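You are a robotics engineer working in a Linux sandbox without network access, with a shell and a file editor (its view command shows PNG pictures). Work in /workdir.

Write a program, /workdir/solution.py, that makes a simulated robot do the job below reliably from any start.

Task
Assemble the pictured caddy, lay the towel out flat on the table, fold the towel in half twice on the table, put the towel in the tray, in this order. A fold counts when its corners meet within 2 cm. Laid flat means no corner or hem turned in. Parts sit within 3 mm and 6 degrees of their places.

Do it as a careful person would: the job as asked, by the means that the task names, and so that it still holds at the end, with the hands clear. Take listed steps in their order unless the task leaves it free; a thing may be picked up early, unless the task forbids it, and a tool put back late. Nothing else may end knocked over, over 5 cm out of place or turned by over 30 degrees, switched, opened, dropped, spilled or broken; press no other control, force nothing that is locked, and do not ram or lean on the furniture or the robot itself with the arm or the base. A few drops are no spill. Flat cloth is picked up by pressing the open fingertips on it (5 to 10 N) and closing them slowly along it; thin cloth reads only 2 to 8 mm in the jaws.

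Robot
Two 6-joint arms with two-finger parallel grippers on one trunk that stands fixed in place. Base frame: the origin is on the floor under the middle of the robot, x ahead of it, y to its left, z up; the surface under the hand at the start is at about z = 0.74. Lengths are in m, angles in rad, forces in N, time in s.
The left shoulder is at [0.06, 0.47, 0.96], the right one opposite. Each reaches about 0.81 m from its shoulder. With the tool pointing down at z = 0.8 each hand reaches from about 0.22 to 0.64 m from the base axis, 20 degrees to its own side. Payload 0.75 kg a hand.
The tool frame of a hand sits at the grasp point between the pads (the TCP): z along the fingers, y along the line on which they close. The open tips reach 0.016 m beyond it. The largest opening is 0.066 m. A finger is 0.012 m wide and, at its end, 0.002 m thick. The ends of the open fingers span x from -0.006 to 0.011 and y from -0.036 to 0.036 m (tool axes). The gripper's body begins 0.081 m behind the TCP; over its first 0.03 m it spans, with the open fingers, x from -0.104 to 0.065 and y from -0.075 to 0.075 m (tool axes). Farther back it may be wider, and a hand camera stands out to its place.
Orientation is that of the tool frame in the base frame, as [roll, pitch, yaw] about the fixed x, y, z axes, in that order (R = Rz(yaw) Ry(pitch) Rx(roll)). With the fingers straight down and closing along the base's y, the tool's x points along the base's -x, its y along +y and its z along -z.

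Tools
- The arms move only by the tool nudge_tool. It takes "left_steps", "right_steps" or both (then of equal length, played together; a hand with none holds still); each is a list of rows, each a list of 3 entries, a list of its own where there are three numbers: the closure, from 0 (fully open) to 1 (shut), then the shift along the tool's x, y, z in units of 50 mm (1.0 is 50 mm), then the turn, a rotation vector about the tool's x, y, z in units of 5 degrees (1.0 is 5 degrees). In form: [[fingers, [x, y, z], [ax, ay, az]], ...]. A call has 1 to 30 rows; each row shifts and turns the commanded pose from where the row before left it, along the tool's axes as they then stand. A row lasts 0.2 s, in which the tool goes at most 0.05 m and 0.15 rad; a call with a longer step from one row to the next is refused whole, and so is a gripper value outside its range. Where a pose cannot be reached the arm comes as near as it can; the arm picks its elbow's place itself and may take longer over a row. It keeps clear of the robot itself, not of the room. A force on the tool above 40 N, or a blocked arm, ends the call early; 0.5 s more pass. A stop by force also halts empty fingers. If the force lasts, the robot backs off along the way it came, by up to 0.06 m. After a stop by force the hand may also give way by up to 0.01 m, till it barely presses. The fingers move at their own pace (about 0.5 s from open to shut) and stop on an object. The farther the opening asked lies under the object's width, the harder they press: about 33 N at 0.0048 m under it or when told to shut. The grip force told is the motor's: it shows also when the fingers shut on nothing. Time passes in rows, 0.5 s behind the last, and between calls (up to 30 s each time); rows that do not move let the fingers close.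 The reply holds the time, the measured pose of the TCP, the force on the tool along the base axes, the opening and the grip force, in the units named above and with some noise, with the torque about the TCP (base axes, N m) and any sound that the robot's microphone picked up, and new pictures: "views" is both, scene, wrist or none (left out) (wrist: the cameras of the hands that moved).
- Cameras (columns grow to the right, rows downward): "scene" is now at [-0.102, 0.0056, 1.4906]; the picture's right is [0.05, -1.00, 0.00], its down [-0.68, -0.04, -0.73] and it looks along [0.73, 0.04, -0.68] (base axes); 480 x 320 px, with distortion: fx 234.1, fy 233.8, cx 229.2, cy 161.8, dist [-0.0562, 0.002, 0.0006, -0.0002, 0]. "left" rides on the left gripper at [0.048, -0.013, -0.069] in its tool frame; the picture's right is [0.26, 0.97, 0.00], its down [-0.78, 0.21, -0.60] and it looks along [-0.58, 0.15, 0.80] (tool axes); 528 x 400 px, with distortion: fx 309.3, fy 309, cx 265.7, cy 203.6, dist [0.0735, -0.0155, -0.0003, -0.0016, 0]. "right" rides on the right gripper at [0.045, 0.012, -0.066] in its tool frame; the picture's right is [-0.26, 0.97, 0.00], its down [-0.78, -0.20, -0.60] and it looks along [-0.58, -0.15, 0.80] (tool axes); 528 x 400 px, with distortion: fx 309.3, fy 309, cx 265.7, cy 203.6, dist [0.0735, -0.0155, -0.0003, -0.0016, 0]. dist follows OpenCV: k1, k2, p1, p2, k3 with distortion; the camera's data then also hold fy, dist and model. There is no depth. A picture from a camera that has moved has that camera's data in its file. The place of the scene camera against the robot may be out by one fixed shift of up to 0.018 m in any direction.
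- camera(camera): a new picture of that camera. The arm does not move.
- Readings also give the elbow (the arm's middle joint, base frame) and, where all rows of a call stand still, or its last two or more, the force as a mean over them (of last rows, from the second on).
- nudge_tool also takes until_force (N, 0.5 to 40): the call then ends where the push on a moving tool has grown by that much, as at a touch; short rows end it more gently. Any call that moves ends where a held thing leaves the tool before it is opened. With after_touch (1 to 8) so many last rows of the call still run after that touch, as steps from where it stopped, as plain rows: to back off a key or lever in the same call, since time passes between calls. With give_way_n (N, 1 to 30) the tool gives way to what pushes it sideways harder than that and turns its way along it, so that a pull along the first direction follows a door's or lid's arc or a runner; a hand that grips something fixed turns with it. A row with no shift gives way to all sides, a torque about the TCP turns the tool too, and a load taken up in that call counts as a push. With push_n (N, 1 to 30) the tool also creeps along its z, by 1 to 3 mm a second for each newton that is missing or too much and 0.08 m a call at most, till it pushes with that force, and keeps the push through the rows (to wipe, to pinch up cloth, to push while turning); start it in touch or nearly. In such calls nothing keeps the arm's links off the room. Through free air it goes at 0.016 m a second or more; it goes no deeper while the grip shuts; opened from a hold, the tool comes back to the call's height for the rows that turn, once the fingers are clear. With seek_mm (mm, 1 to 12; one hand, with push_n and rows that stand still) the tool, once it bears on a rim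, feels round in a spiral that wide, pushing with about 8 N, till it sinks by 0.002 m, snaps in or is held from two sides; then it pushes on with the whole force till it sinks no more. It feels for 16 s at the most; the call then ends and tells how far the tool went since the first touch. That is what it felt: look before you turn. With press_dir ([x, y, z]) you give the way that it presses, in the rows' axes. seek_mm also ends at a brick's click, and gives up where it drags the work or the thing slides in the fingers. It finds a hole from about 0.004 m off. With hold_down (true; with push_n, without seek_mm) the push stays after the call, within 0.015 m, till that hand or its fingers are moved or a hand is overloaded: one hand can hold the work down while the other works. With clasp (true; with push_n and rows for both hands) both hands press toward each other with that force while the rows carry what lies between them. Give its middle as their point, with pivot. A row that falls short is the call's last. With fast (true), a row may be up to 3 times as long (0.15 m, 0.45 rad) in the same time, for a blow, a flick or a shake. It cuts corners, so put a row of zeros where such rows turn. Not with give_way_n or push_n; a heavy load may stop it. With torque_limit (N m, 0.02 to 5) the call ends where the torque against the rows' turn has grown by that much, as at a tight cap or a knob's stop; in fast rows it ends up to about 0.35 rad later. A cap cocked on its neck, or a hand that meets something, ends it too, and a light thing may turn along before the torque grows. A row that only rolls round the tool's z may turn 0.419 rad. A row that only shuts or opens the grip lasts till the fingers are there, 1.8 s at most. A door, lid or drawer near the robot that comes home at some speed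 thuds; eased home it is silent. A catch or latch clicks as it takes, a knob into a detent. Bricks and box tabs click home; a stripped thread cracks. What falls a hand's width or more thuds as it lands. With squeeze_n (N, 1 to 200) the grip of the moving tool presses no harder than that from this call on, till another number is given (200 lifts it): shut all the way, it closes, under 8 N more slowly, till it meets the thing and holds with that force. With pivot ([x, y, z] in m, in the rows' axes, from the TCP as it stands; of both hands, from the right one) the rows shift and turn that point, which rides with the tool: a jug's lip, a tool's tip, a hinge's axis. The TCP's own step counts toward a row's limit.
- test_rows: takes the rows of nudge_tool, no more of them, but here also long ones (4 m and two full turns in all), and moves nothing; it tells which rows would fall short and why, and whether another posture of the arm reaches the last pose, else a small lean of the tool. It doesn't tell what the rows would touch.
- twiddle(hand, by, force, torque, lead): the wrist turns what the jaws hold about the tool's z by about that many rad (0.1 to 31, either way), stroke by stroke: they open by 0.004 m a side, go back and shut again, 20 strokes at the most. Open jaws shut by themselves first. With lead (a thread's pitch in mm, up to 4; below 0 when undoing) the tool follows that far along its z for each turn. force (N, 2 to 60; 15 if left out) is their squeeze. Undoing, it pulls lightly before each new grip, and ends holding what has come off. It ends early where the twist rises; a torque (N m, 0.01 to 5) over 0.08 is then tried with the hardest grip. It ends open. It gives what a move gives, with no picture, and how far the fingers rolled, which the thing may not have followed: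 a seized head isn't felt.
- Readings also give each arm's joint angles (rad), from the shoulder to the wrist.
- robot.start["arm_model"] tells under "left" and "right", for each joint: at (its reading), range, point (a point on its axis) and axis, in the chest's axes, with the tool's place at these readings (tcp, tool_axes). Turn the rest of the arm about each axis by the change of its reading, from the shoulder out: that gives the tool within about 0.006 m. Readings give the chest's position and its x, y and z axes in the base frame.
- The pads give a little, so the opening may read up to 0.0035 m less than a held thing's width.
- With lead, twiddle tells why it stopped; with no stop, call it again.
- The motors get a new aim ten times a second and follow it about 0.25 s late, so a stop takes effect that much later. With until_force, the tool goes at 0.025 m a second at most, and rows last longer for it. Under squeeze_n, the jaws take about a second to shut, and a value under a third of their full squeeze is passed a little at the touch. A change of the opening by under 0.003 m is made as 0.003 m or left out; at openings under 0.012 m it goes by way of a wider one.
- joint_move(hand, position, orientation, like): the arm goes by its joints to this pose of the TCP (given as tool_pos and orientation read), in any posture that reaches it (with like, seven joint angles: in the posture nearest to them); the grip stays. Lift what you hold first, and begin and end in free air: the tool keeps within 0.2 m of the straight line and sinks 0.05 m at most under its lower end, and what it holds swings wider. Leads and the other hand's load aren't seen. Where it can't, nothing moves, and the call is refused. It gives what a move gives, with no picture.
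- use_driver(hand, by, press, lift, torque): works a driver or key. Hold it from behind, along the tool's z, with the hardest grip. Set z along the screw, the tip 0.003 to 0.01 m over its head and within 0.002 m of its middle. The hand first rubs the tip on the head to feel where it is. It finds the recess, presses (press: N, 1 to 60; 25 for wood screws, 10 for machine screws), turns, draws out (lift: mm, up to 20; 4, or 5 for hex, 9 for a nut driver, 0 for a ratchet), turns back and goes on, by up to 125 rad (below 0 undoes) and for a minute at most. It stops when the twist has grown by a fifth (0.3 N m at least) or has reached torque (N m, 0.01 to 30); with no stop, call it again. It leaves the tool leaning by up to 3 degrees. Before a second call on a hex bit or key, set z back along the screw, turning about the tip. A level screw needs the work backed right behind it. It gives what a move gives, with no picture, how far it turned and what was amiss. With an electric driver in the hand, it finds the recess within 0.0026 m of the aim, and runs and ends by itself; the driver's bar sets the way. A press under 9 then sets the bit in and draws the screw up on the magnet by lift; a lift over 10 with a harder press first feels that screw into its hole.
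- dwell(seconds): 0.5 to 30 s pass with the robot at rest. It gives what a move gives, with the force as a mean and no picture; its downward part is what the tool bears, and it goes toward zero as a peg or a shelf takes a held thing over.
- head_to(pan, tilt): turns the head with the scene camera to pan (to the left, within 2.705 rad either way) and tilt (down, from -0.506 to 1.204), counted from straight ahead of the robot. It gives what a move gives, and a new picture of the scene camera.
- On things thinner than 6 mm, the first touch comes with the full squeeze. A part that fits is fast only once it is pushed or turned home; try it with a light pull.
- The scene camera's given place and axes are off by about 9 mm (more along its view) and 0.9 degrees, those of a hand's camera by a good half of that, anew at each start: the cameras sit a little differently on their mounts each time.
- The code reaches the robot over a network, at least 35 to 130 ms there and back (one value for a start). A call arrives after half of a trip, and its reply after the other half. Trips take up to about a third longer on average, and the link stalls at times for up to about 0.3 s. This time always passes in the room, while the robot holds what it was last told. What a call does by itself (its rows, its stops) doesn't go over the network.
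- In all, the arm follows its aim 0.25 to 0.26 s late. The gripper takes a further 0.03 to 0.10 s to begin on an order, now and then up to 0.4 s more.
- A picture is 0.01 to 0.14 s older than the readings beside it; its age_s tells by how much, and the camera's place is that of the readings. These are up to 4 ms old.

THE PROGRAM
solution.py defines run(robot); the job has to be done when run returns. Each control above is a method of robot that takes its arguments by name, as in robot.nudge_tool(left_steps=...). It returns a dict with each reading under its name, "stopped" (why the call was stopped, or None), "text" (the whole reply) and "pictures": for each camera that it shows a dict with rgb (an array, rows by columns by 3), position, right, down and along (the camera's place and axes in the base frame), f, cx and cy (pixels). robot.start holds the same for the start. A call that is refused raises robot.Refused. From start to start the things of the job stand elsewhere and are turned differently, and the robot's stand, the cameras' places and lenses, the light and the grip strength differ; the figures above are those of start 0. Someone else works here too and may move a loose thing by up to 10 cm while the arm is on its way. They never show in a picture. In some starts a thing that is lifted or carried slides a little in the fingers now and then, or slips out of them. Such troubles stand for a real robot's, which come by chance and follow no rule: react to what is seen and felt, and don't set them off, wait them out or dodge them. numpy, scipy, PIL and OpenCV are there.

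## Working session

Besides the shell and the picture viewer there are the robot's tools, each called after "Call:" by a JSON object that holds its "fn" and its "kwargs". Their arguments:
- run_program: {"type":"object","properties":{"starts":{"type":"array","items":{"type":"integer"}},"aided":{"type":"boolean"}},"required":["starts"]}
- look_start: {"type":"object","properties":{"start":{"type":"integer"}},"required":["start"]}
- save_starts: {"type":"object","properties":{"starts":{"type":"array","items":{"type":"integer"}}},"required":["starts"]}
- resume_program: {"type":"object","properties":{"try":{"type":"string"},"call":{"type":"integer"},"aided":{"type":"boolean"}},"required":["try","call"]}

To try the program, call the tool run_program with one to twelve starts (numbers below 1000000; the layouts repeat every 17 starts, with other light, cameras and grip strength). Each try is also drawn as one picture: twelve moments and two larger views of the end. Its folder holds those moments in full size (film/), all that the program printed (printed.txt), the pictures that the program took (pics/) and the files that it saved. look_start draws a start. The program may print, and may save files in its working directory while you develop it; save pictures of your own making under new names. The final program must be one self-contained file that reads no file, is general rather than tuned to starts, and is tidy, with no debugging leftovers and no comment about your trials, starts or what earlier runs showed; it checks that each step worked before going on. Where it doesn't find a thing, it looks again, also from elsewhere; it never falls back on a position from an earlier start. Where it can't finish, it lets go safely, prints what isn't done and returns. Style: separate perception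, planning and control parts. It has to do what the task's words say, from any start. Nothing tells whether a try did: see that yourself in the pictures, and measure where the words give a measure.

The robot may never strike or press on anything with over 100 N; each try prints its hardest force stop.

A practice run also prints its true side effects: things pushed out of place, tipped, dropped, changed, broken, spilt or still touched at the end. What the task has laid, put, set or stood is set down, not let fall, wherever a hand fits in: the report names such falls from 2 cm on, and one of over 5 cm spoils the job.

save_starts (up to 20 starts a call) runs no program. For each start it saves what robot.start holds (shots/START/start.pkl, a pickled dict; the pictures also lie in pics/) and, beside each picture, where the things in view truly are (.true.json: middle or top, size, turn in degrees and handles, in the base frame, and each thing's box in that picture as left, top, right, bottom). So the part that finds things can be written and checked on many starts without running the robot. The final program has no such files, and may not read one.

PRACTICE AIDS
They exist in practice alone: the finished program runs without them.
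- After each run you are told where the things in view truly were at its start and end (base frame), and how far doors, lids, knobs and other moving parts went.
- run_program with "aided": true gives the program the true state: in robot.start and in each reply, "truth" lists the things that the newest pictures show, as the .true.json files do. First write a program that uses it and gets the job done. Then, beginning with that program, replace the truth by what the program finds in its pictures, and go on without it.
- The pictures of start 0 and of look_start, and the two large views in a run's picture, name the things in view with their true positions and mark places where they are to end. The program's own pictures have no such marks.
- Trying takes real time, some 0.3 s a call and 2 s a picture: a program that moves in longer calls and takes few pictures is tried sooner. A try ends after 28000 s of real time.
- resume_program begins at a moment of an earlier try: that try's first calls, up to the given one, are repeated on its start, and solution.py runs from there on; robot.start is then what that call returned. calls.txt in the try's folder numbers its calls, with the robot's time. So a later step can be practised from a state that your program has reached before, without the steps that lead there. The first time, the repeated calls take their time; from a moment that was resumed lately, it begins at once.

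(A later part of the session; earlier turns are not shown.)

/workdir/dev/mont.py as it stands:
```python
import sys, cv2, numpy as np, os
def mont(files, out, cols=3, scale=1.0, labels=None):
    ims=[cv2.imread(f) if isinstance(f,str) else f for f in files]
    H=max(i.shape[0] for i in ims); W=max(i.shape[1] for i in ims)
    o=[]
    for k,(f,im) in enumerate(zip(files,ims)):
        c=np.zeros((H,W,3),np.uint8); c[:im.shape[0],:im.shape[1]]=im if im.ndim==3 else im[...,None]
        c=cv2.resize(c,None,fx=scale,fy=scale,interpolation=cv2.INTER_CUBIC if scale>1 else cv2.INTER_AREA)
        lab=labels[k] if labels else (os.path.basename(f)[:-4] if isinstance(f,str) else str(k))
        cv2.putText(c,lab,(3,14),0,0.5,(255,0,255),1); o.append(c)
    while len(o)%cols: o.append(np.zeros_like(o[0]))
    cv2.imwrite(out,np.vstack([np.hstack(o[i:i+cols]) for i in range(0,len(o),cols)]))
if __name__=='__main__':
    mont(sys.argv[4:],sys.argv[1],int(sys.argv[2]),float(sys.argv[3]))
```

```bash
cd /workdir; diff dev/src_0400/54_towel.py src/54_towel.py; sed -n 84,100p dev/src_0400/42_cloth.py
```

```text
5,9c5,7
< ROUNDS = 24
< OFF_CLOTH = 0.006   # how far beyond an edge the outer finger is set down
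< INSET = 0.017       # how far from its end a hem is pinched
< IN_FINGERS = 0.02   # about so much of an edge stands up between the fingers
< HANG = TOWEL_WIDTH - IN_FINGERS
---
> ROUNDS = 30
> INSET = 0.017  # how far from its end a hem is pinched
> HANG = 0.3     # how far the towel hangs down from a long hem
21a20,23
> def report(failure):
>     print("trying again:", failure)
> 
> 
38a41
>         """Takes the arms out of the way and looks at the towel and the tray."""
40c43,46
<         return self.outline()
---
>         view = self.rig.look()
>         self.place.follow_tray(view)
>         self.lane = Lane(self.place.near_edge, self.place.left_edge, self.place.tray)
>         return Outline([view], self.lane.chart, self.place)
50,52c56,58
<     def edge_pinch(self, arm, outline, inner, axis, widest, layers=1, **limits):
<         """The pose that has the outer finger on the table beside the cloth, for a line through `inner`."""
<         options, bite = [], BITES[layers]
---
>     def edge_pinch(self, arm, outline, inner, axis, widest, bite, **limits):
>         """The pose for a bite at the cloth's edge, on a line through `inner`."""
>         options = []
54c60
<             fingers = outline.border(inner, way) + np.outer([-OFF_CLOTH, bite.opening - OFF_CLOTH], heading(way)[:2])
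---
>             fingers = outline.border(inner, way) + np.outer([bite.outer, bite.outer + bite.opening], heading(way)[:2])
57,60c63
<         return pinch_pose(arm.model, options, TABLE + 0.0005 * layers, bite.tilt, bite.sweep, **limits)
< 
<     def tip_pinch(self, arm, tip, outline):
<         return self.edge_pinch(arm, outline, tip.inside(0.024), tip.inward, 1.5)
---
>         return pinch_pose(arm.model, options, TABLE + 0.0007, bite.tilt, bite.sweep, **limits)
62,65c65,66
<     def can_take(self, arm, tip, outline):
<         with contextlib.suppress(Failure):
<             return self.tip_pinch(arm, tip, outline) is not None
<         return False
---
>     def tip_pinch(self, arm, tip, outline, bite=PLEAT):
>         return self.edge_pinch(arm, outline, tip.inside(0.024), tip.inward, 1.5, bite)
69c70
<         for _ in range(3):
---
>         for bite in (PLEAT, PLEAT, DEEP_PLEAT):
72c73
<             pinch(self.rig, {arm: self.tip_pinch(arm, tip, outline)})
---
>             pinch(self.rig, {arm: self.tip_pinch(arm, tip, outline, bite)}, bite)
77,88c78,92
<     def take_side(self, outline, corners, layers=1, facing=OUTWARD):
<         """Pinches up the near side of the towel at its left and right corner. Returns where these lay."""
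<         yaw = bearing(corners[0] - corners[1]) - np.pi / 2
<         inward = {self.left: yaw - np.pi / 2, self.right: yaw + np.pi / 2}
<         corners, outlines = dict(zip(self.arms, corners)), dict.fromkeys(self.arms, outline)
<         self.facing, yaws = facing, dict(zip(self.arms, yaw + np.array(facing)))
<         leans = dict(zip(self.arms, apart(length(corners[self.left] - corners[self.right]) - 2 * INSET, facing)))
< 
<         def grasp(arm):
<             inset = INSET + 0.008 * (layers > 1 and arm is self.right)
<             inner = corners[arm] + (INSET * heading(yaw) + inset * heading(inward[arm]))[:2]
<             return self.edge_pinch(arm, outlines[arm], inner, yaw, 0.6, layers, like=yaws[arm], least_lean=leans[arm] or -0.75)
---
>     def side_pinch(self, arm, outline, corners, bite):
>         """The pose for a bite at this arm's end of the side between a left and a right corner."""
>         index, yaw = self.arms.index(arm), bearing(corners[0] - corners[1]) - np.pi / 2
>         inset = INSET + 0.008 * (bite.sweep > 0 and arm is self.right)
>         inner = corners[index] + INSET * heading(yaw)[:2] + inset * unit(corners[1 - index] - corners[index])
>         lean = apart(length(corners[0] - corners[1]) - 2 * INSET, self.facing)[index]
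>         return self.edge_pinch(arm, outline, inner, yaw, 0.6, bite, like=yaw + self.facing[index], least_lean=lean or -0.75)
> 
>     def slide_corner(self, arm, corner):
>         """Slides the near corner that an arm cannot take toward a place where it can."""
>         ahead, across = self.lane.local(corner)
>         widest, inward = (self.lane.width - 0.035, -0.035) if arm is self.left else (max(across - 0.03, 0.0), 0.035)
>         shift = np.clip([np.clip(ahead, 0.045, 0.07) - ahead, np.clip(across, 0.0, widest) - across], -0.07, 0.07)
>         path = [self.lane.at(*([ahead + 0.035, across + inward] + share * shift), 0.003) for share in np.linspace(0, 1, 5)]
>         drag(self.rig, {self.left: path}, {self.left: pointing_down(-0.6)})
90c94,112
<         for _ in range(3):
---
>     def near_side(self, outline, bite):
>         """The near corners of the towel, once both can be taken, and the outline that shows them."""
>         for _ in range(4):
>             corners = Hem(outline, self.lane.yaw).corners
>             awkward = [(arm, corner) for arm, corner in zip(self.arms, corners)
>                        if self.lane.local(corner)[0] < 0.014 or not feasible(self.side_pinch, arm, outline, corners, bite)]
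>             if not awkward:
>                 return corners, outline
>             self.slide_corner(*awkward[0])
>             outline = self.survey()
>         raise Failure("the towel's near side did not come within reach")
> 
>     def take_side(self, outline, bites, facing=OUTWARD):
>         """Pinches up the near side of the towel at both its corners, trying the bites in turn.
>         Returns where the corners lay, and how much cloth each hand has taken."""
>         self.facing, taken = facing, np.zeros(2)
>         corners, outline = self.near_side(outline, bites[0])
>         outlines, yaw = dict.fromkeys(self.arms, outline), bearing(corners[0] - corners[1]) - np.pi / 2
>         for bite in bites:
92,99c114,122
<             outlines.update(zip(arms, self.look_closely({arm: grasp(arm) for arm in arms})))
<             for arm in arms:
<                 corners[arm] = outlines[arm].corner(corners[arm], yaw + np.pi, inward[arm] + np.pi)
<             pinch(self.rig, {arm: grasp(arm) for arm in arms}, layers)
<             if missed := [arm for arm in self.arms if arm.width < BITES[layers].thinnest]:
<                 smooth_out(self.rig, missed, -heading(yaw))
<             else:
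<                 return np.array(list(corners.values()))
---
>             outlines.update(zip(arms, self.look_closely({arm: self.side_pinch(arm, outlines[arm], corners, bite) for arm in arms})))
>             for index in map(self.arms.index, arms):
>                 corners[index] = outlines[self.arms[index]].corner(corners[index], yaw + np.pi, yaw + np.pi * (0.5 - index))
>                 taken[index] = bite.outer + bite.opening
>             pinch(self.rig, {arm: self.side_pinch(arm, outlines[arm], corners, bite) for arm in arms}, bite)
>             missed = [arm for arm in self.arms if arm.width < bite.thinnest]
>             if not missed:
>                 return corners, taken
>             smooth_out(self.rig, missed, -heading(yaw), TABLE + 0.002)
106,108c129,139
<     def carry_both(self, pairs, speed=0.15, landing=False, first=None, **options):
<         """Carries a hem through pairs of places for the left and the right hand. For a landing,
<         the fingertips end level."""
---
>     def landing(self, pair):
>         """The rotations with which the hands set a side down on a pair of places, with level fingertips."""
>         yaws, rotations = bearing(pair[0] - pair[1]) - np.pi / 2 + np.array(self.facing), {}
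>         for arm, place, yaw, lean in zip(self.arms, pair, yaws, apart(self.span, self.facing)):
>             ways = [(cost, place, way) for cost, way in swerves(yaw + np.pi / 2, 0.7)]
>             rotations[arm] = pinch_pose(arm.model, ways, place[2], like=yaw, least_lean=lean or -0.75)[:3, :3]
>         return rotations
> 
>     def carry_both(self, pairs, speed=0.15, first=None, last=None, **options):
>         """Carries a side of the towel through pairs of places for the left and the right hand. The
>         hands' rotations at the first and the last of them may be given."""
113,118c144,146
<             if first:
<                 rotations[arm][:1] = first[arm]
<             if landing:
<                 end = routes[arm][-1]
<                 ways = [(cost, end, way) for cost, way in swerves(yaws[-1] + np.pi / 2, 0.7)]
<                 rotations[arm][-1] = pinch_pose(arm.model, ways, end[2], like=yaws[-1], least_lean=lean or -0.75)[:3, :3]
---
>             for index, given in ((0, first), (-1, last)):
>                 if given:
>                     rotations[arm][index] = given[arm]
129a158,171
>     def lay_down(self, arm):
>         """Trails what hangs from one hand onto the lane, so that its tail lies near the robot."""
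>         stations = ((0.07, 0.2, 0.47), (0.36, 0.26, 0.03)) if arm is self.left else ((0.06, 0.03, 0.55), (0.08, 0.09, 0.05))
>         carry(self.rig, {arm: [point(arm.tips, TABLE + stations[0][2])] + [self.lane.at(*station) for station in stations]})
>         release(self.rig, [arm], OPENING)
> 
>     def withdraw(self, arms):
>         """Opens some hands where they are and takes them away."""
>         for arm in arms:
>             with contextlib.suppress(Failure):
>                 release(self.rig, [arm], OPENING)
>         with contextlib.suppress(Failure):
>             self.place.rest(*arms)
> 
132c174,175
<         holding = [arm for arm in self.arms if arm.holds and arm.tips[2] > TABLE + 0.05]
---
>         aloft = [arm for arm in self.arms if arm.holds and arm.tips[2] > TABLE + 0.05]
>         self.withdraw([arm for arm in self.arms if arm not in aloft and (arm.opening < OPENING or arm.tips[2] < TABLE + 0.1)])
134,143c177,181
<             if len(holding) == 2:
<                 self.carry_both(self.along([(0.08, 0.4), (0.2, 0.04)], 0.2, min(self.span, 0.4)))
<             elif holding:
<                 arm, (ahead, across) = holding[0], (0.3, 0.24) if self.left.holds else (0.15, 0.1)
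<                 route = [point(arm.tips, TABLE + 0.45), self.lane.at(0.13, across, 0.5), self.lane.at(ahead, across, 0.04)]
<                 carry(self.rig, {arm: route})
<         low = [arm for arm in self.arms if arm.opening < OPENING or arm.tips[2] < TABLE + 0.1]
<         if low:
<             release(self.rig, low, OPENING)
<         self.place.rest(*self.arms)
---
>             if len(aloft) == 2:
>                 self.carry_both(self.along([(0.08, 0.36), (0.2, 0.04)], min(self.span / 2 + 0.02, 0.22), min(self.span, 0.4)))
>             elif aloft:
>                 self.lay_down(aloft[0])
>         self.withdraw([arm for arm in aloft if arm.opening < OPENING])
148a187,200
>     def fetch(self, outline):
>         """Pinches the towel up wherever a hand gets at it, and lays it down in the lane."""
>         places = outline.chart.xy[shrunk(outline.mask, 9)][::20]
>         places = places[self.place.bare(places, 0.04) | self.place.in_tray(places, 0.04)]
>         for arm in self.arms:
>             for place in sorted(places, key=lambda place: length(place - arm.model.shoulder[:2, 3]))[:12]:
>                 ways = [(0, place, way) for way in (0, np.pi / 2)]
>                 if feasible(pinch_pose, arm.model, ways, level := TABLE + 0.001 + 0.004 * self.place.in_tray(place)):
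>                     tool = pinch_pose(arm.model, ways, level)
>                     self.rig.play(arm.plan().goto(shifted(tool, 0.04 * UP)))
>                     pinch(self.rig, {arm: tool}, DEEP_PLEAT)
>                     return self.lay_down(arm)
>         raise Failure("the towel is out of reach")
> 
150,154c202,207
<         """The tip of the heap that looks most like a corner of the towel, and the outline that shows it."""
<         middle = point(outline.contour.mean(0), TABLE)
<         views = [self.rig.look()] + self.place.survey(self.left, [middle], middle + [-0.1, -0.05, 0.36],
<                                                       middle + [0.03, 0.08, 0.42], 2)
<         outline = Outline(views, self.lane.chart, self.place)
---
>         """The tip that looks most like a corner of the towel, and the outline that shows it. If
>         the towel is spread out, its near corners are the ones to trust."""
>         middle, views = point(outline.contour.mean(0), TABLE), [self.rig.look()]
>         with contextlib.suppress(Failure):
>             views += self.place.survey(self.left, [middle], middle + [-0.1, -0.05, 0.36], middle + [0.03, 0.08, 0.42], 2)
>         outline, spread = Outline(views, self.lane.chart, self.place), outline.area > 0.55 * TOWEL_LENGTH * TOWEL_WIDTH
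156c209
<                       - 6 * length(tip.place - middle[:2]))
---
>                       - 15 * length(tip.place - middle[:2]) + 6 * spread * tip.place[0])
158c211
<             if self.can_take(self.left, tip, outline):
---
>             if feasible(self.tip_pinch, self.left, tip, outline):
164c217,218
<         the right hand can take it. Returns the tail, and the outline that shows it."""
---
>         the right hand can take it. Returns the tail and the outline that shows it, or None if the
>         towel hangs too short for the hand to hold a corner."""
166c220,221
<         start, run = lane.at(-0.01, 0.03), 0.37
---
>         start, run = lane.at(0.01, 0.04), 0.34
>         rotation = pointing_down(bearing(way) - np.pi / 2)
169,171c224,226
<             hanging = arm.plan().reach(start + 0.57 * UP, pointing_down(bearing(way) - np.pi / 2))
<             self.rig.play(arm.plan().swing(hanging, 0.25).wait(2))
<             carry(self.rig, {arm: [start + ahead * way + height * UP for ahead, height in ((0.05, 0.55), (0.21, 0.43), (run, 0.36))]})
---
>             self.rig.play(arm.plan().swing(arm.plan().reach(lane.at(0.1, 0.2, 0.58), rotation), 0.25).wait(2))
>             carry(self.rig, {arm: [start + 0.58 * UP]}, 0.12, {arm: [rotation]})
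>             carry(self.rig, {arm: [start + ahead * way + height * UP for ahead, height in ((0.04, 0.54), (0.19, 0.42), (run, 0.35))]})
174c229,231
<             if self.hangs_short(tail) or self.can_take(self.right, tail, outline):
---
>             if length(tail.place - arm.tips[:2]) < 0.205:
>                 return None
>             if feasible(self.tip_pinch, self.right, tail, outline):
180,183d236
<     def hangs_short(self, tail):
<         """The tail of a hanging towel is a corner, and it lies far off only if the hand holds one too."""
<         return length(tail.place - self.left.tips[:2]) < 0.22
< 
185c238,239
<         """Takes one corner with the left hand and the opposite one with the right."""
---
>         """Takes one corner with the left hand and the opposite one with the right. The lowest
>         point of a hanging towel is always a corner."""
188,192c242,246
<             tip, outline = self.trail()
<             if not self.hangs_short(tip):
< truncated lines 267-479 >
...50c411,418
<         """Turns the once folded towel lengthwise. The left hand presses as near to its end as it
<         can follow, and the towel ends as far left as the right hand can fold it."""
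<         border = next((across for across in np.arange(0.12, 0.01, -0.01) if self.farthest(across + INSET, 0.007) > 0.255), 0.01)
<         goal, rotation = self.lane.at(0.07, border + 0.047), pointing_down(-0.6)
<         for lever in np.arange(0.38, 0.25, -0.005):
<             joints = reaching(self.left.model, goal + rot_z(self.lane.yaw) @ [lever, 0.035, 0], rotation)
<             if joints is not None and stretch(joints) < 0.594:
---
>         """Turns the once folded towel lengthwise. It ends as far ahead as the left hand can take
>         its far end, and as far left as the right hand can fold it."""
>         border = next((across for across in np.arange(0.16, 0.0, -0.01) if self.farthest(across + 0.03, 0.007) > 0.255), 0.0)
>         spots, rotation = ([-0.015, 0.185], [0.035, -0.19]), pointing_down(-0.6)
>         for ahead in np.arange(0.095, 0.04, -0.005):
>             goal = self.lane.at(ahead, border + 0.047)
>             joints = reaching(self.left.model, goal + rot_z(self.lane.yaw - np.pi / 2) @ point(np.subtract(*spots), 0), rotation)
>             if joints is not None and stretch(joints) < 0.596:
352c420
<         self.turn_round(sheet, ([0.0, lever - 0.19], [0.035, -0.19]), goal, (rotation, pointing_down(1.3)))
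---
>         self.turn_round(sheet, spots, goal, (rotation, pointing_down(1.3)))
356,357c424,446
<         self.turn_round(sheet, ([-0.08, 0.055], [0.045, -0.055]), self.lane.at(0.07, 0.1),
<                         (pointing_down(1.3), pointing_down(1.3, 0.5, 1.3)))
---
>         goal = self.lane.at(0.075, max(0.1, 0.085 - self.lane.frame[1, 3]))
>         self.turn_round(sheet, ([-0.08, 0.055], [0.045, -0.055]), goal, (pointing_down(1.3), pointing_down(1.3, 0.5, 1.3)), 0.08)
> 
>     def slide_tray(self, goal):
>         """Slides the tray sideways to a place, with the open fingers against its left wall."""
>         for _ in range(2):
>             tray, shift = self.place.tray, goal - self.place.tray.place
>             if abs(shift[1]) < 0.02:
>                 return
>             wall, way = apply(tray.pose(), [0, TRAY_SIZE[1] / 2, 0.012]), unit(shift)
>             start, end = wall - 0.022 * way, wall + shift - 0.008 * way
>             route = [start + 0.05 * UP, start, end, end - 0.012 * way, end - 0.012 * way + 0.05 * UP]
>             rotation = pointing_down(tray.yaw + np.pi / 2)
>             self.rig.play(self.right.plan().swing(self.right.plan().reach(route[0], rotation), 0.25, opening=OPENING))
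>             carry(self.rig, {self.right: route[1:]}, 0.06, {self.right: [rotation] * 4})
>             self.survey()
> 
>     def handy_place(self):
>         """The nearest place for the tray at which the left hand gets over its right half."""
>         self.facing, tray = LEFTWARD, self.place.tray.pose()
>         pair = apply(tray, [[-0.112, -0.04, 0.19], [0.088, -0.04, 0.19]])
>         shifts = np.outer(np.arange(0, 0.16, 0.01), [-0.1, 1, 0])
>         return tray[:3, 3] + next((shift for shift in shifts if self.within_reach(pair + shift)), shifts[-1])
362c451
<         self.take_side(sheet.outline, sheet.corners[:2], 4, LEFTWARD)
---
>         self.take_side(sheet.outline, [FOUR_EDGES] * 3, LEFTWARD)
377c466
<         leaning = {arm: [arm.model.tool(arm.plan().reach(place, pointing_down(self.place.tray.yaw)))[:3, :3]]
---
>         leaning = {arm: arm.model.tool(arm.plan().reach(place, pointing_down(self.place.tray.yaw)))[:3, :3]
379c468
<         carry(self.rig, {arm: [place] for arm, place in zip(self.arms, start)}, rotations=leaning)
---
>         self.carry_both([start], first=leaning)
382c471
<         smooth_out(self.rig, self.arms, tray[:3, 1])
---
>         smooth_out(self.rig, self.arms, tray[:3, 1], TABLE + 0.009)
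387a477,499
> 
>     def advance(self, sheet, step, size):
>         """Makes a step till the towel lies with a new size, as long as it keeps its old one otherwise."""
>         for _ in range(3):
>             try:
>                 step(sheet)
>             except Failure as failure:
>                 report(failure)
>                 self.let_go()
>             before, sheet = sheet, Sheet(self.survey())
>             if sheet.measures(*size):
>                 return sheet
>             if not sheet.measures(*before.sides[:2]):
>                 break
>         raise Failure("the towel does not lie as it should")
> 
>     def fold_twice(self, outline):
>         """Returns the sheet of the folded towel, which lies ready to be lifted."""
>         sheet, long, short = Sheet(outline), TOWEL_LENGTH, TOWEL_WIDTH / 2
>         for step, size in ((self.fold_sheet, (long, short)), (self.turn_strip, (short, long)),
>                            (self.fold_strip, (short, long / 2)), (self.turn_packet, (long / 2, short))):
>             sheet = self.advance(sheet, step, size)
>         return sheet
    carry(rig, {arm: [arm.tips + shift] for arm in arms}, speed, {arm: [arm.tool[:3, :3]] for arm in arms})


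def smooth_out(rig, arms, outward):
    """Lets go of an edge so that the fingers lay down what has stood up between them."""
    rig.grip(arms, 0.014, 1)
    routes = {}
    for arm in arms:
        places = [arm.tips + way * outward + 0.002 * UP for way in (0.025, 0.018, 0.01)]
        routes[arm] = [next((place for place in places if reaching(arm.model, place, arm.tool[:3, :3]) is not None), arm.tips)]
    carry(rig, routes, 0.05, {arm: [arm.tool[:3, :3]] for arm in arms})
    shift_hands(rig, arms, 0.06 * UP)


def drag(rig, paths, rotations):
    """Slides cloth over what it lies on, with the shut fingers of some arms pressed on it.
    The paths list a place for each row."""
```

```bash
cd /workdir; cat src/52_caddy.py; cat dev/exp/c2.py
```

```text
# ======================================================================================
# The task: the caddy
# ======================================================================================

TRACKED = (1e-5, 1e-5, 0.05, 0.004, 0.004, 0.0005)    # how far a thing may lie from where it was last seen
STANDING = (1e-5, 1e-5, 0.03, 0.003, 0.003, 1e-5)     # the same for one that stands on a known level
RELEASED = (0.06, 0.06, 0.04, 0.003, 0.003, 0.002)    # for a part that was let go
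IN_HAND = (0.04, 0.08, 0.03, 0.003, 0.001, 0.002)     # and for a part between the fingers
CLEAR = 0.07  # the least clarity of a body that is truly there


class Assembly:
    """Puts the parts into the caddy with the right hand. The parts that sit are the caddy's cargo,
    the others have bodies of their own."""

    def __init__(self, place):
        self.place, self.rig, self.arm = place, place.rig, place.rig.right
        self.caddy = self.fixtures = self.load = self.taken_at = None
        self.bodies, self.last_at, self.tries, self.misses = {}, {}, collections.Counter(), {}

    def others(self, without=None):
        return [body for body in [*self.caddy.group(), *self.fixtures, *self.bodies.values()] if body is not without]

    def hints(self, part):
        """Poses at or under which a part that has been handled may be."""
        if part not in self.last_at:
            return []
        return [self.last_at[part]] + [self.caddy.pose() @ part.seat] * (part in self.tries)

    def survey(self, swerve=0.0):
        """Finds the caddy and all parts, from above."""
        self.place.rest(self.arm, opening=OPENING)
        overview, middle = self.rig.look(), np.array([0.52, self.place.tray.place[1] - 0.28])
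        views = [overview]
        for x, side in ((0.35, 1), (0.49, 1), (0.63, 1), (0.63, -1), (0.49, -1), (0.35, -1)):
            target = np.array([x, middle[1] + 0.04 * side, TABLE])
            tool = gaze(self.arm.camera.pose(), target + [-0.1 - 0.3 * (x - 0.35), 0.08 * side, 0.29], target, swerve)
            views += self.rig.play(self.arm.plan().goto(tool), look=True)
        self.fixtures = [self.place.tray, self.place.leaflet]
        finder = PartFinder(views, self.fixtures, self.place.bare, middle, 0.36)
        self.fixtures.append(finder.board())
        self.caddy = finder.caddy(self.caddy)
        self.bodies = {part: finder.part(part.shape, self.hints(part)) for part in (PARTS[1], PARTS[2], PARTS[0], PARTS[3])
                       if part.shape not in self.caddy.cargo}

    def go(self, tool, opening=None, look=False):
        """Takes the hand, with its load, low over the things on the table to a pose."""
        arm, joints = self.arm, self.arm.model.solve(tool)
        if joints is None:
            raise Failure("a place by the caddy is out of reach")
        up, over = Room(arm.model, self.others()).route(arm.joints, joints, self.bulk(opening))
        motion = arm.plan().line(arm.model.tool(up), 0.1).swing(over, opening=opening).line(tool, 0.1)
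        return self.rig.play(motion, look=look)

    def bulk(self, opening=None):
        """Points all over the gripper and its load, in the tool frame."""
        points = gripper_points(max(self.arm.width, opening or 0))
        return np.vstack([points, apply(self.load.pose(), filled(self.load.shape.points))]) if self.load else points

    def look_from(self, postures):
        return [self.go(self.arm.model.tool(joints), OPENING, look=True)[0] for joints in shortest_tour(self.arm.joints, postures)]

    def look_round(self, middle):
        """Close views of a place from three sides."""
        low, high = point(middle - [0.13, 0.12, 0], TABLE + 0.21), point(middle + [0.12, 0.12, 0], TABLE + 0.23)
        return self.look_from(survey_postures(self.arm.model, self.arm.camera.pose(), [middle], low, high, 3))

    def examine(self, part):
        """Finds a part anew, from close by."""
        body = self.bodies[part]
        views = self.look_round(body.middle)
        finder = PartFinder(views, self.others(body), self.place.bare, body.middle, 0.1)
        self.bodies[part] = finder.part(part.shape, [body.pose()])

    def track(self, part, views, spread):
        """Brings the pose of a part up to date."""
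        body = self.bodies[part]
        body = self.bodies[part] = above_table(refine(views, body, self.others(body), 40, spread))
        if body.clarity < CLEAR:
            raise Failure(f"the {part.name} is not where it was expected")
        return body

    def behind(self, tool):
        for back in (0.07, 0.055, 0.04):
            if comfortable(self.arm.model.solve(moved := tool @ pose(position=(back / 4, 0, -back)))):
                return moved
        return shifted(tool, 0.03 * UP)

    def pick_up(self, part, hold, frame):
        arm, before = self.arm, self.bodies[part].pose()
        views = self.go(self.behind(frame @ inverse(hold.frame)), hold.opening, look=True)
        change = self.track(part, views, TRACKED).pose() @ inverse(before)
        rotation, grip = change[:3, :3] @ frame[:3, :3], hold.height * UP
        if part.is_round and before[2, 2] > 0.9:
            rotation = frame[:3, :3]
        tool = pose(rotation, apply(change @ before, grip) - rotation @ grip) @ inverse(hold.frame)
        self.last_at[part] = change @ before
        self.rig.play(arm.plan().line(tool @ pose(position=(0, 0, -0.03)), 0.1).line(tool, 0.05))
        arm.settle(tool, 0.0015)
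        if separation(arm.tool, tool)[0] > 0.005:
            raise Failure(f"the fingers do not get down to the {part.name}")
        self.rig.grip([arm], 0.0, 4)
        if abs(arm.width + 0.0015 - hold.width) > 0.005:
            raise Failure(f"the {part.name} was not caught")
        self.load, self.taken_at = Body(part.shape, hold.frame, held=True), arm.tool
        del self.bodies[part]
        self.rig.play(arm.plan().shift(0.015 * UP, 0.06))

    def check_load(self, part, views):
        """Measures how the part lies in the fingers."""
        near, far = (refine(views, self.load, [], 60, widening * np.array(IN_HAND)) for widening in (1, 2.5))
        self.load = far if far.clarity > 1.15 * near.clarity else near
        if self.load.clarity < 1.5 * CLEAR:
            raise Failure(f"the {part.name} has slipped in the fingers")

    def tool_for(self, part, frame):
        """The tool pose, near the present one, that has the load at a twin of a pose."""
        spin = bearing((inverse(frame) @ self.arm.tool @ self.load.pose())[:3, 0])
        spin = spin if part.is_round else np.round(spin / np.pi) * np.pi
        return frame @ pose(rot_z(spin)) @ inverse(self.load.pose())

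    def beside(self, goal):
        """A pose next to the one that has the load at a goal, from which the hand's camera sees
        the caddy past the load."""
        room, bulk = Room(self.arm.model, self.others()), self.bulk()
        for height, across in itertools.product(np.arange(0.04, 0.13, 0.015), (0.55, -0.6, 0.3, -0.3, 0.0)):
            tool = shifted(goal, (TABLE + height - goal[2, 3]) * UP) @ inverse(self.load.pose())
            camera = tool @ self.arm.camera.pose()
            toward, sight = self.caddy.middle - camera[:3, 3], camera[:3, :3] @ [across, -0.42, 1.0]
            tool = shifted(tool, toward - sight * toward[2] / sight[2])
            if comfortable(self.arm.model.solve(tool)) and room.clearance(apply(tool, bulk)) > 0.01:
                return tool
        return shifted(goal, 0.07 * UP) @ inverse(self.load.pose())

    def insert(self, part, goal):
        """Sets the load into its seat."""
        arm, before = self.arm, self.caddy
        views = self.go(self.beside(goal), look=True)
        self.check_load(part, views)
        self.caddy = refine(views, before, [self.load, *self.bodies.values()], 25, STANDING)
        if self.caddy.clarity < CLEAR or length(self.caddy.middle - before.middle) > 0.006:
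            raise Failure("the caddy is not where it was seen")
        goal = shifted(self.caddy.pose() @ inverse(before.pose()) @ goal, -self.misses.get(part, 0 * UP))
        above, *frames = part.way_in(goal, (goal - arm.model.shoulder)[:3, 3])
        self.check_load(part, self.go(self.tool_for(part, above), look=True))
        arm.settle(self.tool_for(part, above), 0.0008)
        motion = arm.plan()
        for frame in frames:
            tool = self.tool_for(part, frame)
            motion.line(tool, rows=max(3, motion.rows_to(tool, 0.03))).wait(1)
        self.rig.play(motion)
        if part.is_tight:
            arm.settle(tool, 0.0015)
        else:
            arm.land(tool)
        if arm.tool[2, 3] - tool[2, 3] > 0.005:
            raise Failure(f"the {part.name} does not go into its seat")

    def set_down(self, tool):
        self.go(shifted(tool, 0.012 * UP))
        self.rig.play(self.arm.plan().line(tool, 0.03))

    def set_free(self, part, hold):
        """Opens the fingers, backs off and looks."""
        arm, tool = self.arm, self.arm.tool
        self.last_at[part] = tool @ self.load.pose()
        self.bodies[part], self.load = Body(part.shape, self.last_at[part]), None
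        self.rig.grip([arm], hold.opening, 4)
        motion = arm.plan().line(tool @ pose(position=(0, 0, -0.03)), 0.06).line(self.behind(tool), 0.1)
        return self.rig.play(motion, look=True)

    def inspect(self, part):
        """Measures how a part has come to rest in the caddy, and counts it as cargo if it sits well.
        Where no rim guides it, its offset is measured from straight above, and the next try allows for it."""
        views = self.look_round(self.caddy.middle + 0.02 * UP)
        for _ in range(2):
            body = self.track(part, views, RELEASED)
            self.caddy = refine(views, self.caddy, self.bodies.values(), 25, STANDING)
        frame = inverse(self.caddy.pose()) @ body.pose()
        offset, tilt, spin = part.misplacement(frame)
        seated = abs(offset[2]) < 0.004 and tilt < 0.06
        if seated and not part.is_tight:
            frame = part.seat @ pose(rot_z(spin), offset * [1, 1, 0])
            views = self.look_from(overhead_postures(self.arm.model, self.arm.camera.pose(), body.middle, TABLE + 0.21))
            self.bodies[part] = Body(part.shape, self.caddy.pose() @ frame)
            body = self.track(part, views, STANDING)
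            self.caddy = refine(views, self.caddy, self.bodies.values(), 25, STANDING)
            frame = inverse(self.caddy.pose()) @ body.pose()
            offset, _, spin = part.misplacement(frame)
            miss = np.clip(self.caddy.pose()[:3, :3] @ offset, -0.002, 0.002) * [1, 1, 0]
            self.misses[part] = self.misses.get(part, 0 * UP) + 0.5 * miss
        allowed = 0.0035 if part.is_tight else min(0.0027, 0.0017 + 0.0002 * self.tries[part])
        if seated and length(offset[:2]) < allowed and abs(spin) < 0.07:
            self.caddy.cargo[part.shape] = frame
            del self.bodies[part]

    def choose(self, part):
        """A transfer that takes a part to its seat or else to a place from where it can be taken
        there, and whether it is the first. Only if it has to be, the fingers brush other things."""
        body, goal = self.bodies[part], self.caddy.pose() @ part.seat
        spots = [body.middle[:2] * [0, 1] + [x, y] for y in np.arange(0, -0.3, -0.04) for x in (0.5, 0.44)]
        for margin in (0.002, -0.004):
            room = Room(self.arm.model, self.others(body), margin)
            if transfer := room.transfer(part, body.pose(), goal):
                return *transfer, True
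            if transfer := room.stopover(part, body.pose(), goal, spots):
                return *transfer, False
        raise Failure(f"the {part.name} is out of reach")

    def move(self, part):
        """Takes a part one stage toward its seat."""
        if self.bodies[part].pose()[2, 2] < 0.95 or self.bodies[part].clarity < 1.3 * CLEAR:
            self.examine(part)
        if min(self.bodies[part].clarity, self.caddy.clarity) < CLEAR:
            raise Failure(f"the {part.name} or the caddy was not found")
        hold, start, end, direct = self.choose(part)
        self.pick_up(part, hold, start)
        if direct:
            self.tries[part] += 1
            self.insert(part, end)
            self.set_free(part, hold)
            self.inspect(part)
        else:
            self.check_load(part, self.go(shifted(end @ inverse(hold.frame), 0.02 * UP), look=True))
            self.set_down(self.tool_for(part, end))
            self.track(part, self.set_free(part, hold), Body.FREE)

    def put_back(self):
        """Sets whatever the hand holds down where it was taken, and raises the hand."""
        arm = self.arm
        if self.load:
            with contextlib.suppress(Failure):
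                self.rig.call("dwell", seconds=0.5)
                if arm.width > 0.02:
                    self.set_down(self.taken_at)
            part = next(part for part in PARTS if part.shape is self.load.shape)
            self.last_at[part], self.load = arm.tool @ self.load.pose(), None
        self.rig.grip([arm], min(OPENING, max(arm.opening, arm.width + 0.015)), 4)
        raised = Room(arm.model, []).raised(arm.joints, gripper_points(OPENING), TABLE + 0.12)
        self.rig.play(arm.plan().line(arm.model.tool(raised), 0.1))

    def assemble(self):
        """Puts in the parts in the leaflet's order. After any trouble it looks at everything anew."""
        lost = True
        for part in PARTS:
            for attempt in range(12):
                try:
                    if lost:
                        self.put_back()
                        self.survey(0.5 * (attempt > 0) * (-1)**attempt)
                    lost = False
                    self.move(part)
                except Failure as failure:
                    lost = True
                    report(failure)
                if self.caddy and part.shape in self.caddy.cargo:
                    break
            else:
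                raise Failure(f"the {part.name} could not be put in its place")
        self.put_back()
        self.place.rest(self.arm, opening=OPENING)
@guarded
def run(robot):
    LIMIT[0]=800; rig,w=setup(robot)
    Assembly(w).assemble()
    rig.look()
    note('END',*[p.name+' '+seat_truth(p) for p in PARTS])
```

```bash
cd /workdir; cat dev/d.py; cat dev/t67.py; cat dev/t56.py; grep -n "RETRY\|diagonal\|peak" runs/050_start14/notes.txt runs/050_start18/notes.txt | cut -c1-220
```

```text
from lib import *
import pickle,glob,json,time,os,sys
from mont import mont
np.set_printoptions(precision=3,suppress=True,linewidth=200)
def readlog(run):
    p=glob.glob(f'/workdir/runs/{run}*/log.pkl') if not os.path.isdir(f'/workdir/runs/{run}') else [f'/workdir/runs/{run}/log.pkl']
    f=open(p[0],'rb'); L=[]
    while True:
        try: L.append(pickle.load(f))
        except Exception: break
    return L[0] if isinstance(L[0],list) else L
class Rb: pass
def load(run):
    L=readlog(run); r=Rb(); r.start=L[0][2]; num=(run if 'start' in run else glob.glob(f'/workdir/runs/{run}*')[0]).split('start')[-1]; k0=f'/workdir/dev/cache/start_{num}.pkl'
    if r.start['t']>0: r.start=pickle.load(open(k0 if os.path.exists(k0) else f'/workdir/shots/{num}/start.pkl','rb'))
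    rig=Rig(r); w=rig.w=Workplace(rig)
    if os.path.exists(f'/workdir/dev/cache/h{num}.pkl') and int(run[:3])>19:
        vals,poses,w.toMine,rig.camera.seat,rig.camera.wood=pickle.load(open(f'/workdir/dev/cache/h{num}.pkl','rb'))
    else: vals,poses,w.toMine=pickle.load(open(f'/workdir/dev/cache/{num}.pkl','rb'))
    for u,v in zip(rig.left.model.unknowns+rig.right.model.unknowns+[rig.camera.mount],vals): u.value[:]=v
    w.tray,w.near_edge,w.left_edge=[Body(s,p) for s,p in zip((TRAY,TABLE_EDGE,TABLE_EDGE),poses)]
    V={'scene':[],'left':[],'right':[]}; T={}
    for i,(n,k,rep) in enumerate(L):
        rig.reading.update(rep); T={**T,**{t['name']:t for t in rep.get('truth',[])}}
        for c,p in rep.get('pictures',{}).items():
            v=View(rig.camera,p) if c=='scene' else getattr(rig,c).view(p); v.call=i; v.truth=T; V[c].append(v)
    return rig,V,T
def bgr(v,sc=1,mask=False):
    im=np.ascontiguousarray(v.rgb[...,::-1]).copy()
    if mask: im[~v.clear]=im[~v.clear]//2+np.uint8([70,0,0])
    return cv2.resize(im,None,fx=sc,fy=sc,interpolation=cv2.INTER_CUBIC)
def dots(im,uv,col=(0,0,255),sc=1,r=1.):
    for u in uv:
        if abs(u).max()<3000: cv2.circle(im,tuple(np.round(((u+.5)*sc-.5)*16).astype(int)),int(r*16),col,-1,cv2.LINE_AA,4)
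    return im
def show(v,matches,sc=1,mask=True):
    im=bgr(v,sc,mask)
    for e in matches:
        if e.view is v and len(e.points):
            ok=(abs(e.residuals())<1.3)&(e.weights>0); uv=v.camera.project(apply(e.relative(),e.points))
            dots(im,uv[ok],(0,200,0),sc); dots(im,uv[~ok],(0,0,255),sc)
    return im
def tpose(t,off=0):
    return pose(rot_z(np.radians(t['yaw'])+off),point(t['centre'],t['foot_top_z'][0]))
def crop(v,P,half,sc):
    u=v.project(np.array(P,float)); M=np.float32([[sc,0,(half-u[0]+.5)*sc-.5],[0,sc,(half-u[1]+.5)*sc-.5]])
    return cv2.warpAffine(bgr(v),M,(int(2*half*sc),)*2,flags=cv2.INTER_CUBIC),lambda uv:uv@M[:,:2].T+M[:,2]
def bestviews(views,P,n,r=.03):
    sc=[]
    for v in views:
        uv=v.project(np.array(P)+circle(r,0)); sc.append(lookup(v.clear,uv).mean()**4/length(v.eye()-P))
    return [views[i] for i in np.argsort(sc)[::-1][:n]]
class Replay:
    class Refused(Exception): pass
    def __init__(s,run): s.L=readlog(run); s.start=s.L[0][2]; s.i=0; s.n=0; s.truth={t['name']:t for r in s.L for t in r[2].get('truth',[])}
    def __getattr__(s,n):
        def f(**k):
            s.i+=1
            assert s.L[s.i][0]==n,(s.i,n,s.L[s.i][0])
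            while n=='nudge_tool' and 'views' in k and not s.L[s.i][2].get('pictures'): s.i+=1
            return s.L[s.i][2]
        return f

def topview(views,chart,z=.742):
    return np.uint8(np.dstack([chart.merge(views,[v.smooth[...,c] for v in views],z)[0] for c in (2,1,0)]))
def flip(im): return np.ascontiguousarray(im[::-1,::-1])
def drawtips(o,views,sc=1,truth=None,tips=None):
    im=cv2.resize(topview(views,o.chart),None,fx=sc,fy=sc); c=o.chart.cells
    dots(im,c(o.contour[o.sure])[::3],(0,255,0),sc,.6); dots(im,c(o.contour[~o.sure])[::3],(255,0,0),sc,.6)
    for t in (o.tips() if tips is None else tips): dots(im,c([t.inside(d) for d in (0,.004,.008,.012)]),(0,0,0),sc,1.5)
    if truth is not None: dots(im,c(truth),(255,0,255),sc,2)
    return flip(im)
def tile(ims,cols,name='a'):
    H=max(i.shape[0] for i in ims); W=max(i.shape[1] for i in ims); ims=[np.pad(i,((0,H-i.shape[0]+2),(0,W-i.shape[1]+2),(0,0))) for i in ims]
    ims+=[0*ims[0]]*(-len(ims)%cols); cv2.imwrite(f'/workdir/view/{name}.png',np.vstack([np.hstack(ims[i:i+cols]) for i in range(0,len(ims),cols)]))
# t67.py RUN:from:to ... all pictures between calls
from d import *
ims=[]
for a in sys.argv[1:]:
    run,i0,i1=a.split(':')[:3]; only=(a.split(':')+['slr'])[3]; L=readlog(run)
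    for i in range(int(i0),min(int(i1)+1,len(L))):
        for c,p in L[i][2].get('pictures',{}).items():
            if c[0] not in only: continue
            im=p['rgb'][...,::-1]; im=cv2.resize(np.ascontiguousarray(im[60:260,20:300]),None,fx=1.4,fy=1.4,interpolation=cv2.INTER_CUBIC) if c=='scene' else cv2.resize(flip(im),None,fx=.72,fy=.72,interpolation=cv2.INTER_AREA)
            cv2.putText(im,f'{run.split("start")[1]} #{i} {c}',(2,11),0,.4,(0,255,255)); ims.append(im)
tile(ims,4)
# t56.py RUN_startK:call[:side] ... : the last hand picture taken in a move before a call, with its close-up outline
from d import *
ims=[]; cache={}
for a in sys.argv[1:]:
    run,call=a.split(':')[:2]; run='048_start'+run if run.isdigit() else run
    if run not in cache: cache[run]=load(run),readlog(run)
    (rig,V,T),L=cache[run]; w=rig.w
    i=next(i for i in range(int(call),0,-1) if L[i][0]=='nudge_tool' and L[i][2].get('pictures'))
    for side in ('left','right'):
        for v in V[side]:
            if v.call!=i or (a.count(':')==2 and a[-1]!=side[0]): continue
            tool=getattr(rig,side).model.tool(v.joints); p=apply(tool,[-.04,0,.136]); c=apply(w.toMine,v.truth['towel']['own_corners'])
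            ch=Chart(p-.12,p+.12,.001)
            try: o=Outline([v],ch,w); im=drawtips(o,[v],1.25,c[:,:2])
            except Failure as e: im=flip(cv2.resize(topview([v],ch),None,fx=1.25,fy=1.25))
            raw=cv2.resize(bgr(v),None,fx=.75,fy=.75); cv2.putText(raw,f'{a} #{i}',(2,11),0,.4,(0,255,255)); ims.append(np.hstack([raw,im[:300]]))
tile(ims,2)
runs/050_start14/notes.txt:9:diagonal # 33 t 81 [[447, 67, 5], [550, -19, 67], [386, 342, 1], [578, 453, 86]] open 0.39 top 0.85
runs/050_start14/notes.txt:10:  left peak on top # 33 True
runs/050_start14/notes.txt:11:  peak [385, 341] 93
runs/050_start14/notes.txt:68:RETRY # 194 a place on the towel is out of reach <- lay_flat take_diagonal take_tip tip_pinch edge_pinch pinch_pose
runs/050_start14/notes.txt:77:diagonal # 244 t 542 [[569, -32, 65], [429, 139, 1], [586, 473, 84], [385, 349, 26]] open 0.45 top 0.85
runs/050_start14/notes.txt:78:RETRY # 244 the towel did not open along its diagonal <- lay_flat take_long_hem upper_peak
runs/050_start14/notes.txt:88:diagonal # 288 t 649 [[564, 450, 97], [422, 330, 17], [556, -18, 80], [444, 114, 1]] open 0.39 top 0.843
runs/050_start14/notes.txt:89:  peak [432, 330] 95
runs/050_start18/notes.txt:10:diagonal # 45 t 108 [[543, 79, 1], [546, -34, 73], [420, 350, 1], [579, 469, 70]] open 0.29 top 0.849
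runs/050_start18/notes.txt:12:  peak [421, 350] 93
runs/050_start18/notes.txt:22:RETRY # 82 a place on the towel is out of reach <- lay_flat take_side side_pinch edge_pinch pinch_pose
runs/050_start18/notes.txt:26:RETRY # 88 a place on the towel is out of reach <- lay_flat take_side side_pinch edge_pinch pinch_pose
runs/050_start18/notes.txt:37:diagonal # 140 t 328 [[570, 470, 90], [433, 310, 21], [581, -21, 73], [435, 145, 4]] open 0.43 top 0.838
runs/050_start18/notes.txt:38:RETRY # 140 the towel did not open along its diagonal <- lay_flat take_long_hem upper_peak
runs/050_start18/notes.txt:48:RETRY # 178 a place on the towel is out of reach <- lay_flat take_diagonal take_tip tip_pinch edge_pinch pinch_pose
runs/050_start18/notes.txt:55:diagonal # 216 t 535 [[424, 428, 16], [541, 457, 88], [652, 33, 37], [500, 15, 10]] open 0.52 top 0.851
runs/050_start18/notes.txt:57:  peak [433, 431] 96
runs/050_start18/notes.txt:74:diagonal # 289 t 701 [[561, 20, 84], [412, 127, 1], [570, 423, 94], [520, 264, 16]] open 0.4 top 0.849
runs/050_start18/notes.txt:76:RETRY # 289 the towel did not open along its diagonal <- lay_flat take_long_hem upper_peak
runs/050_start18/notes.txt:92:    self.take_diagonal(*self.free_corner(outline))
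runs/050_start18/notes.txt:94:  File "solution.py", line 2467, in take_diagonal
```

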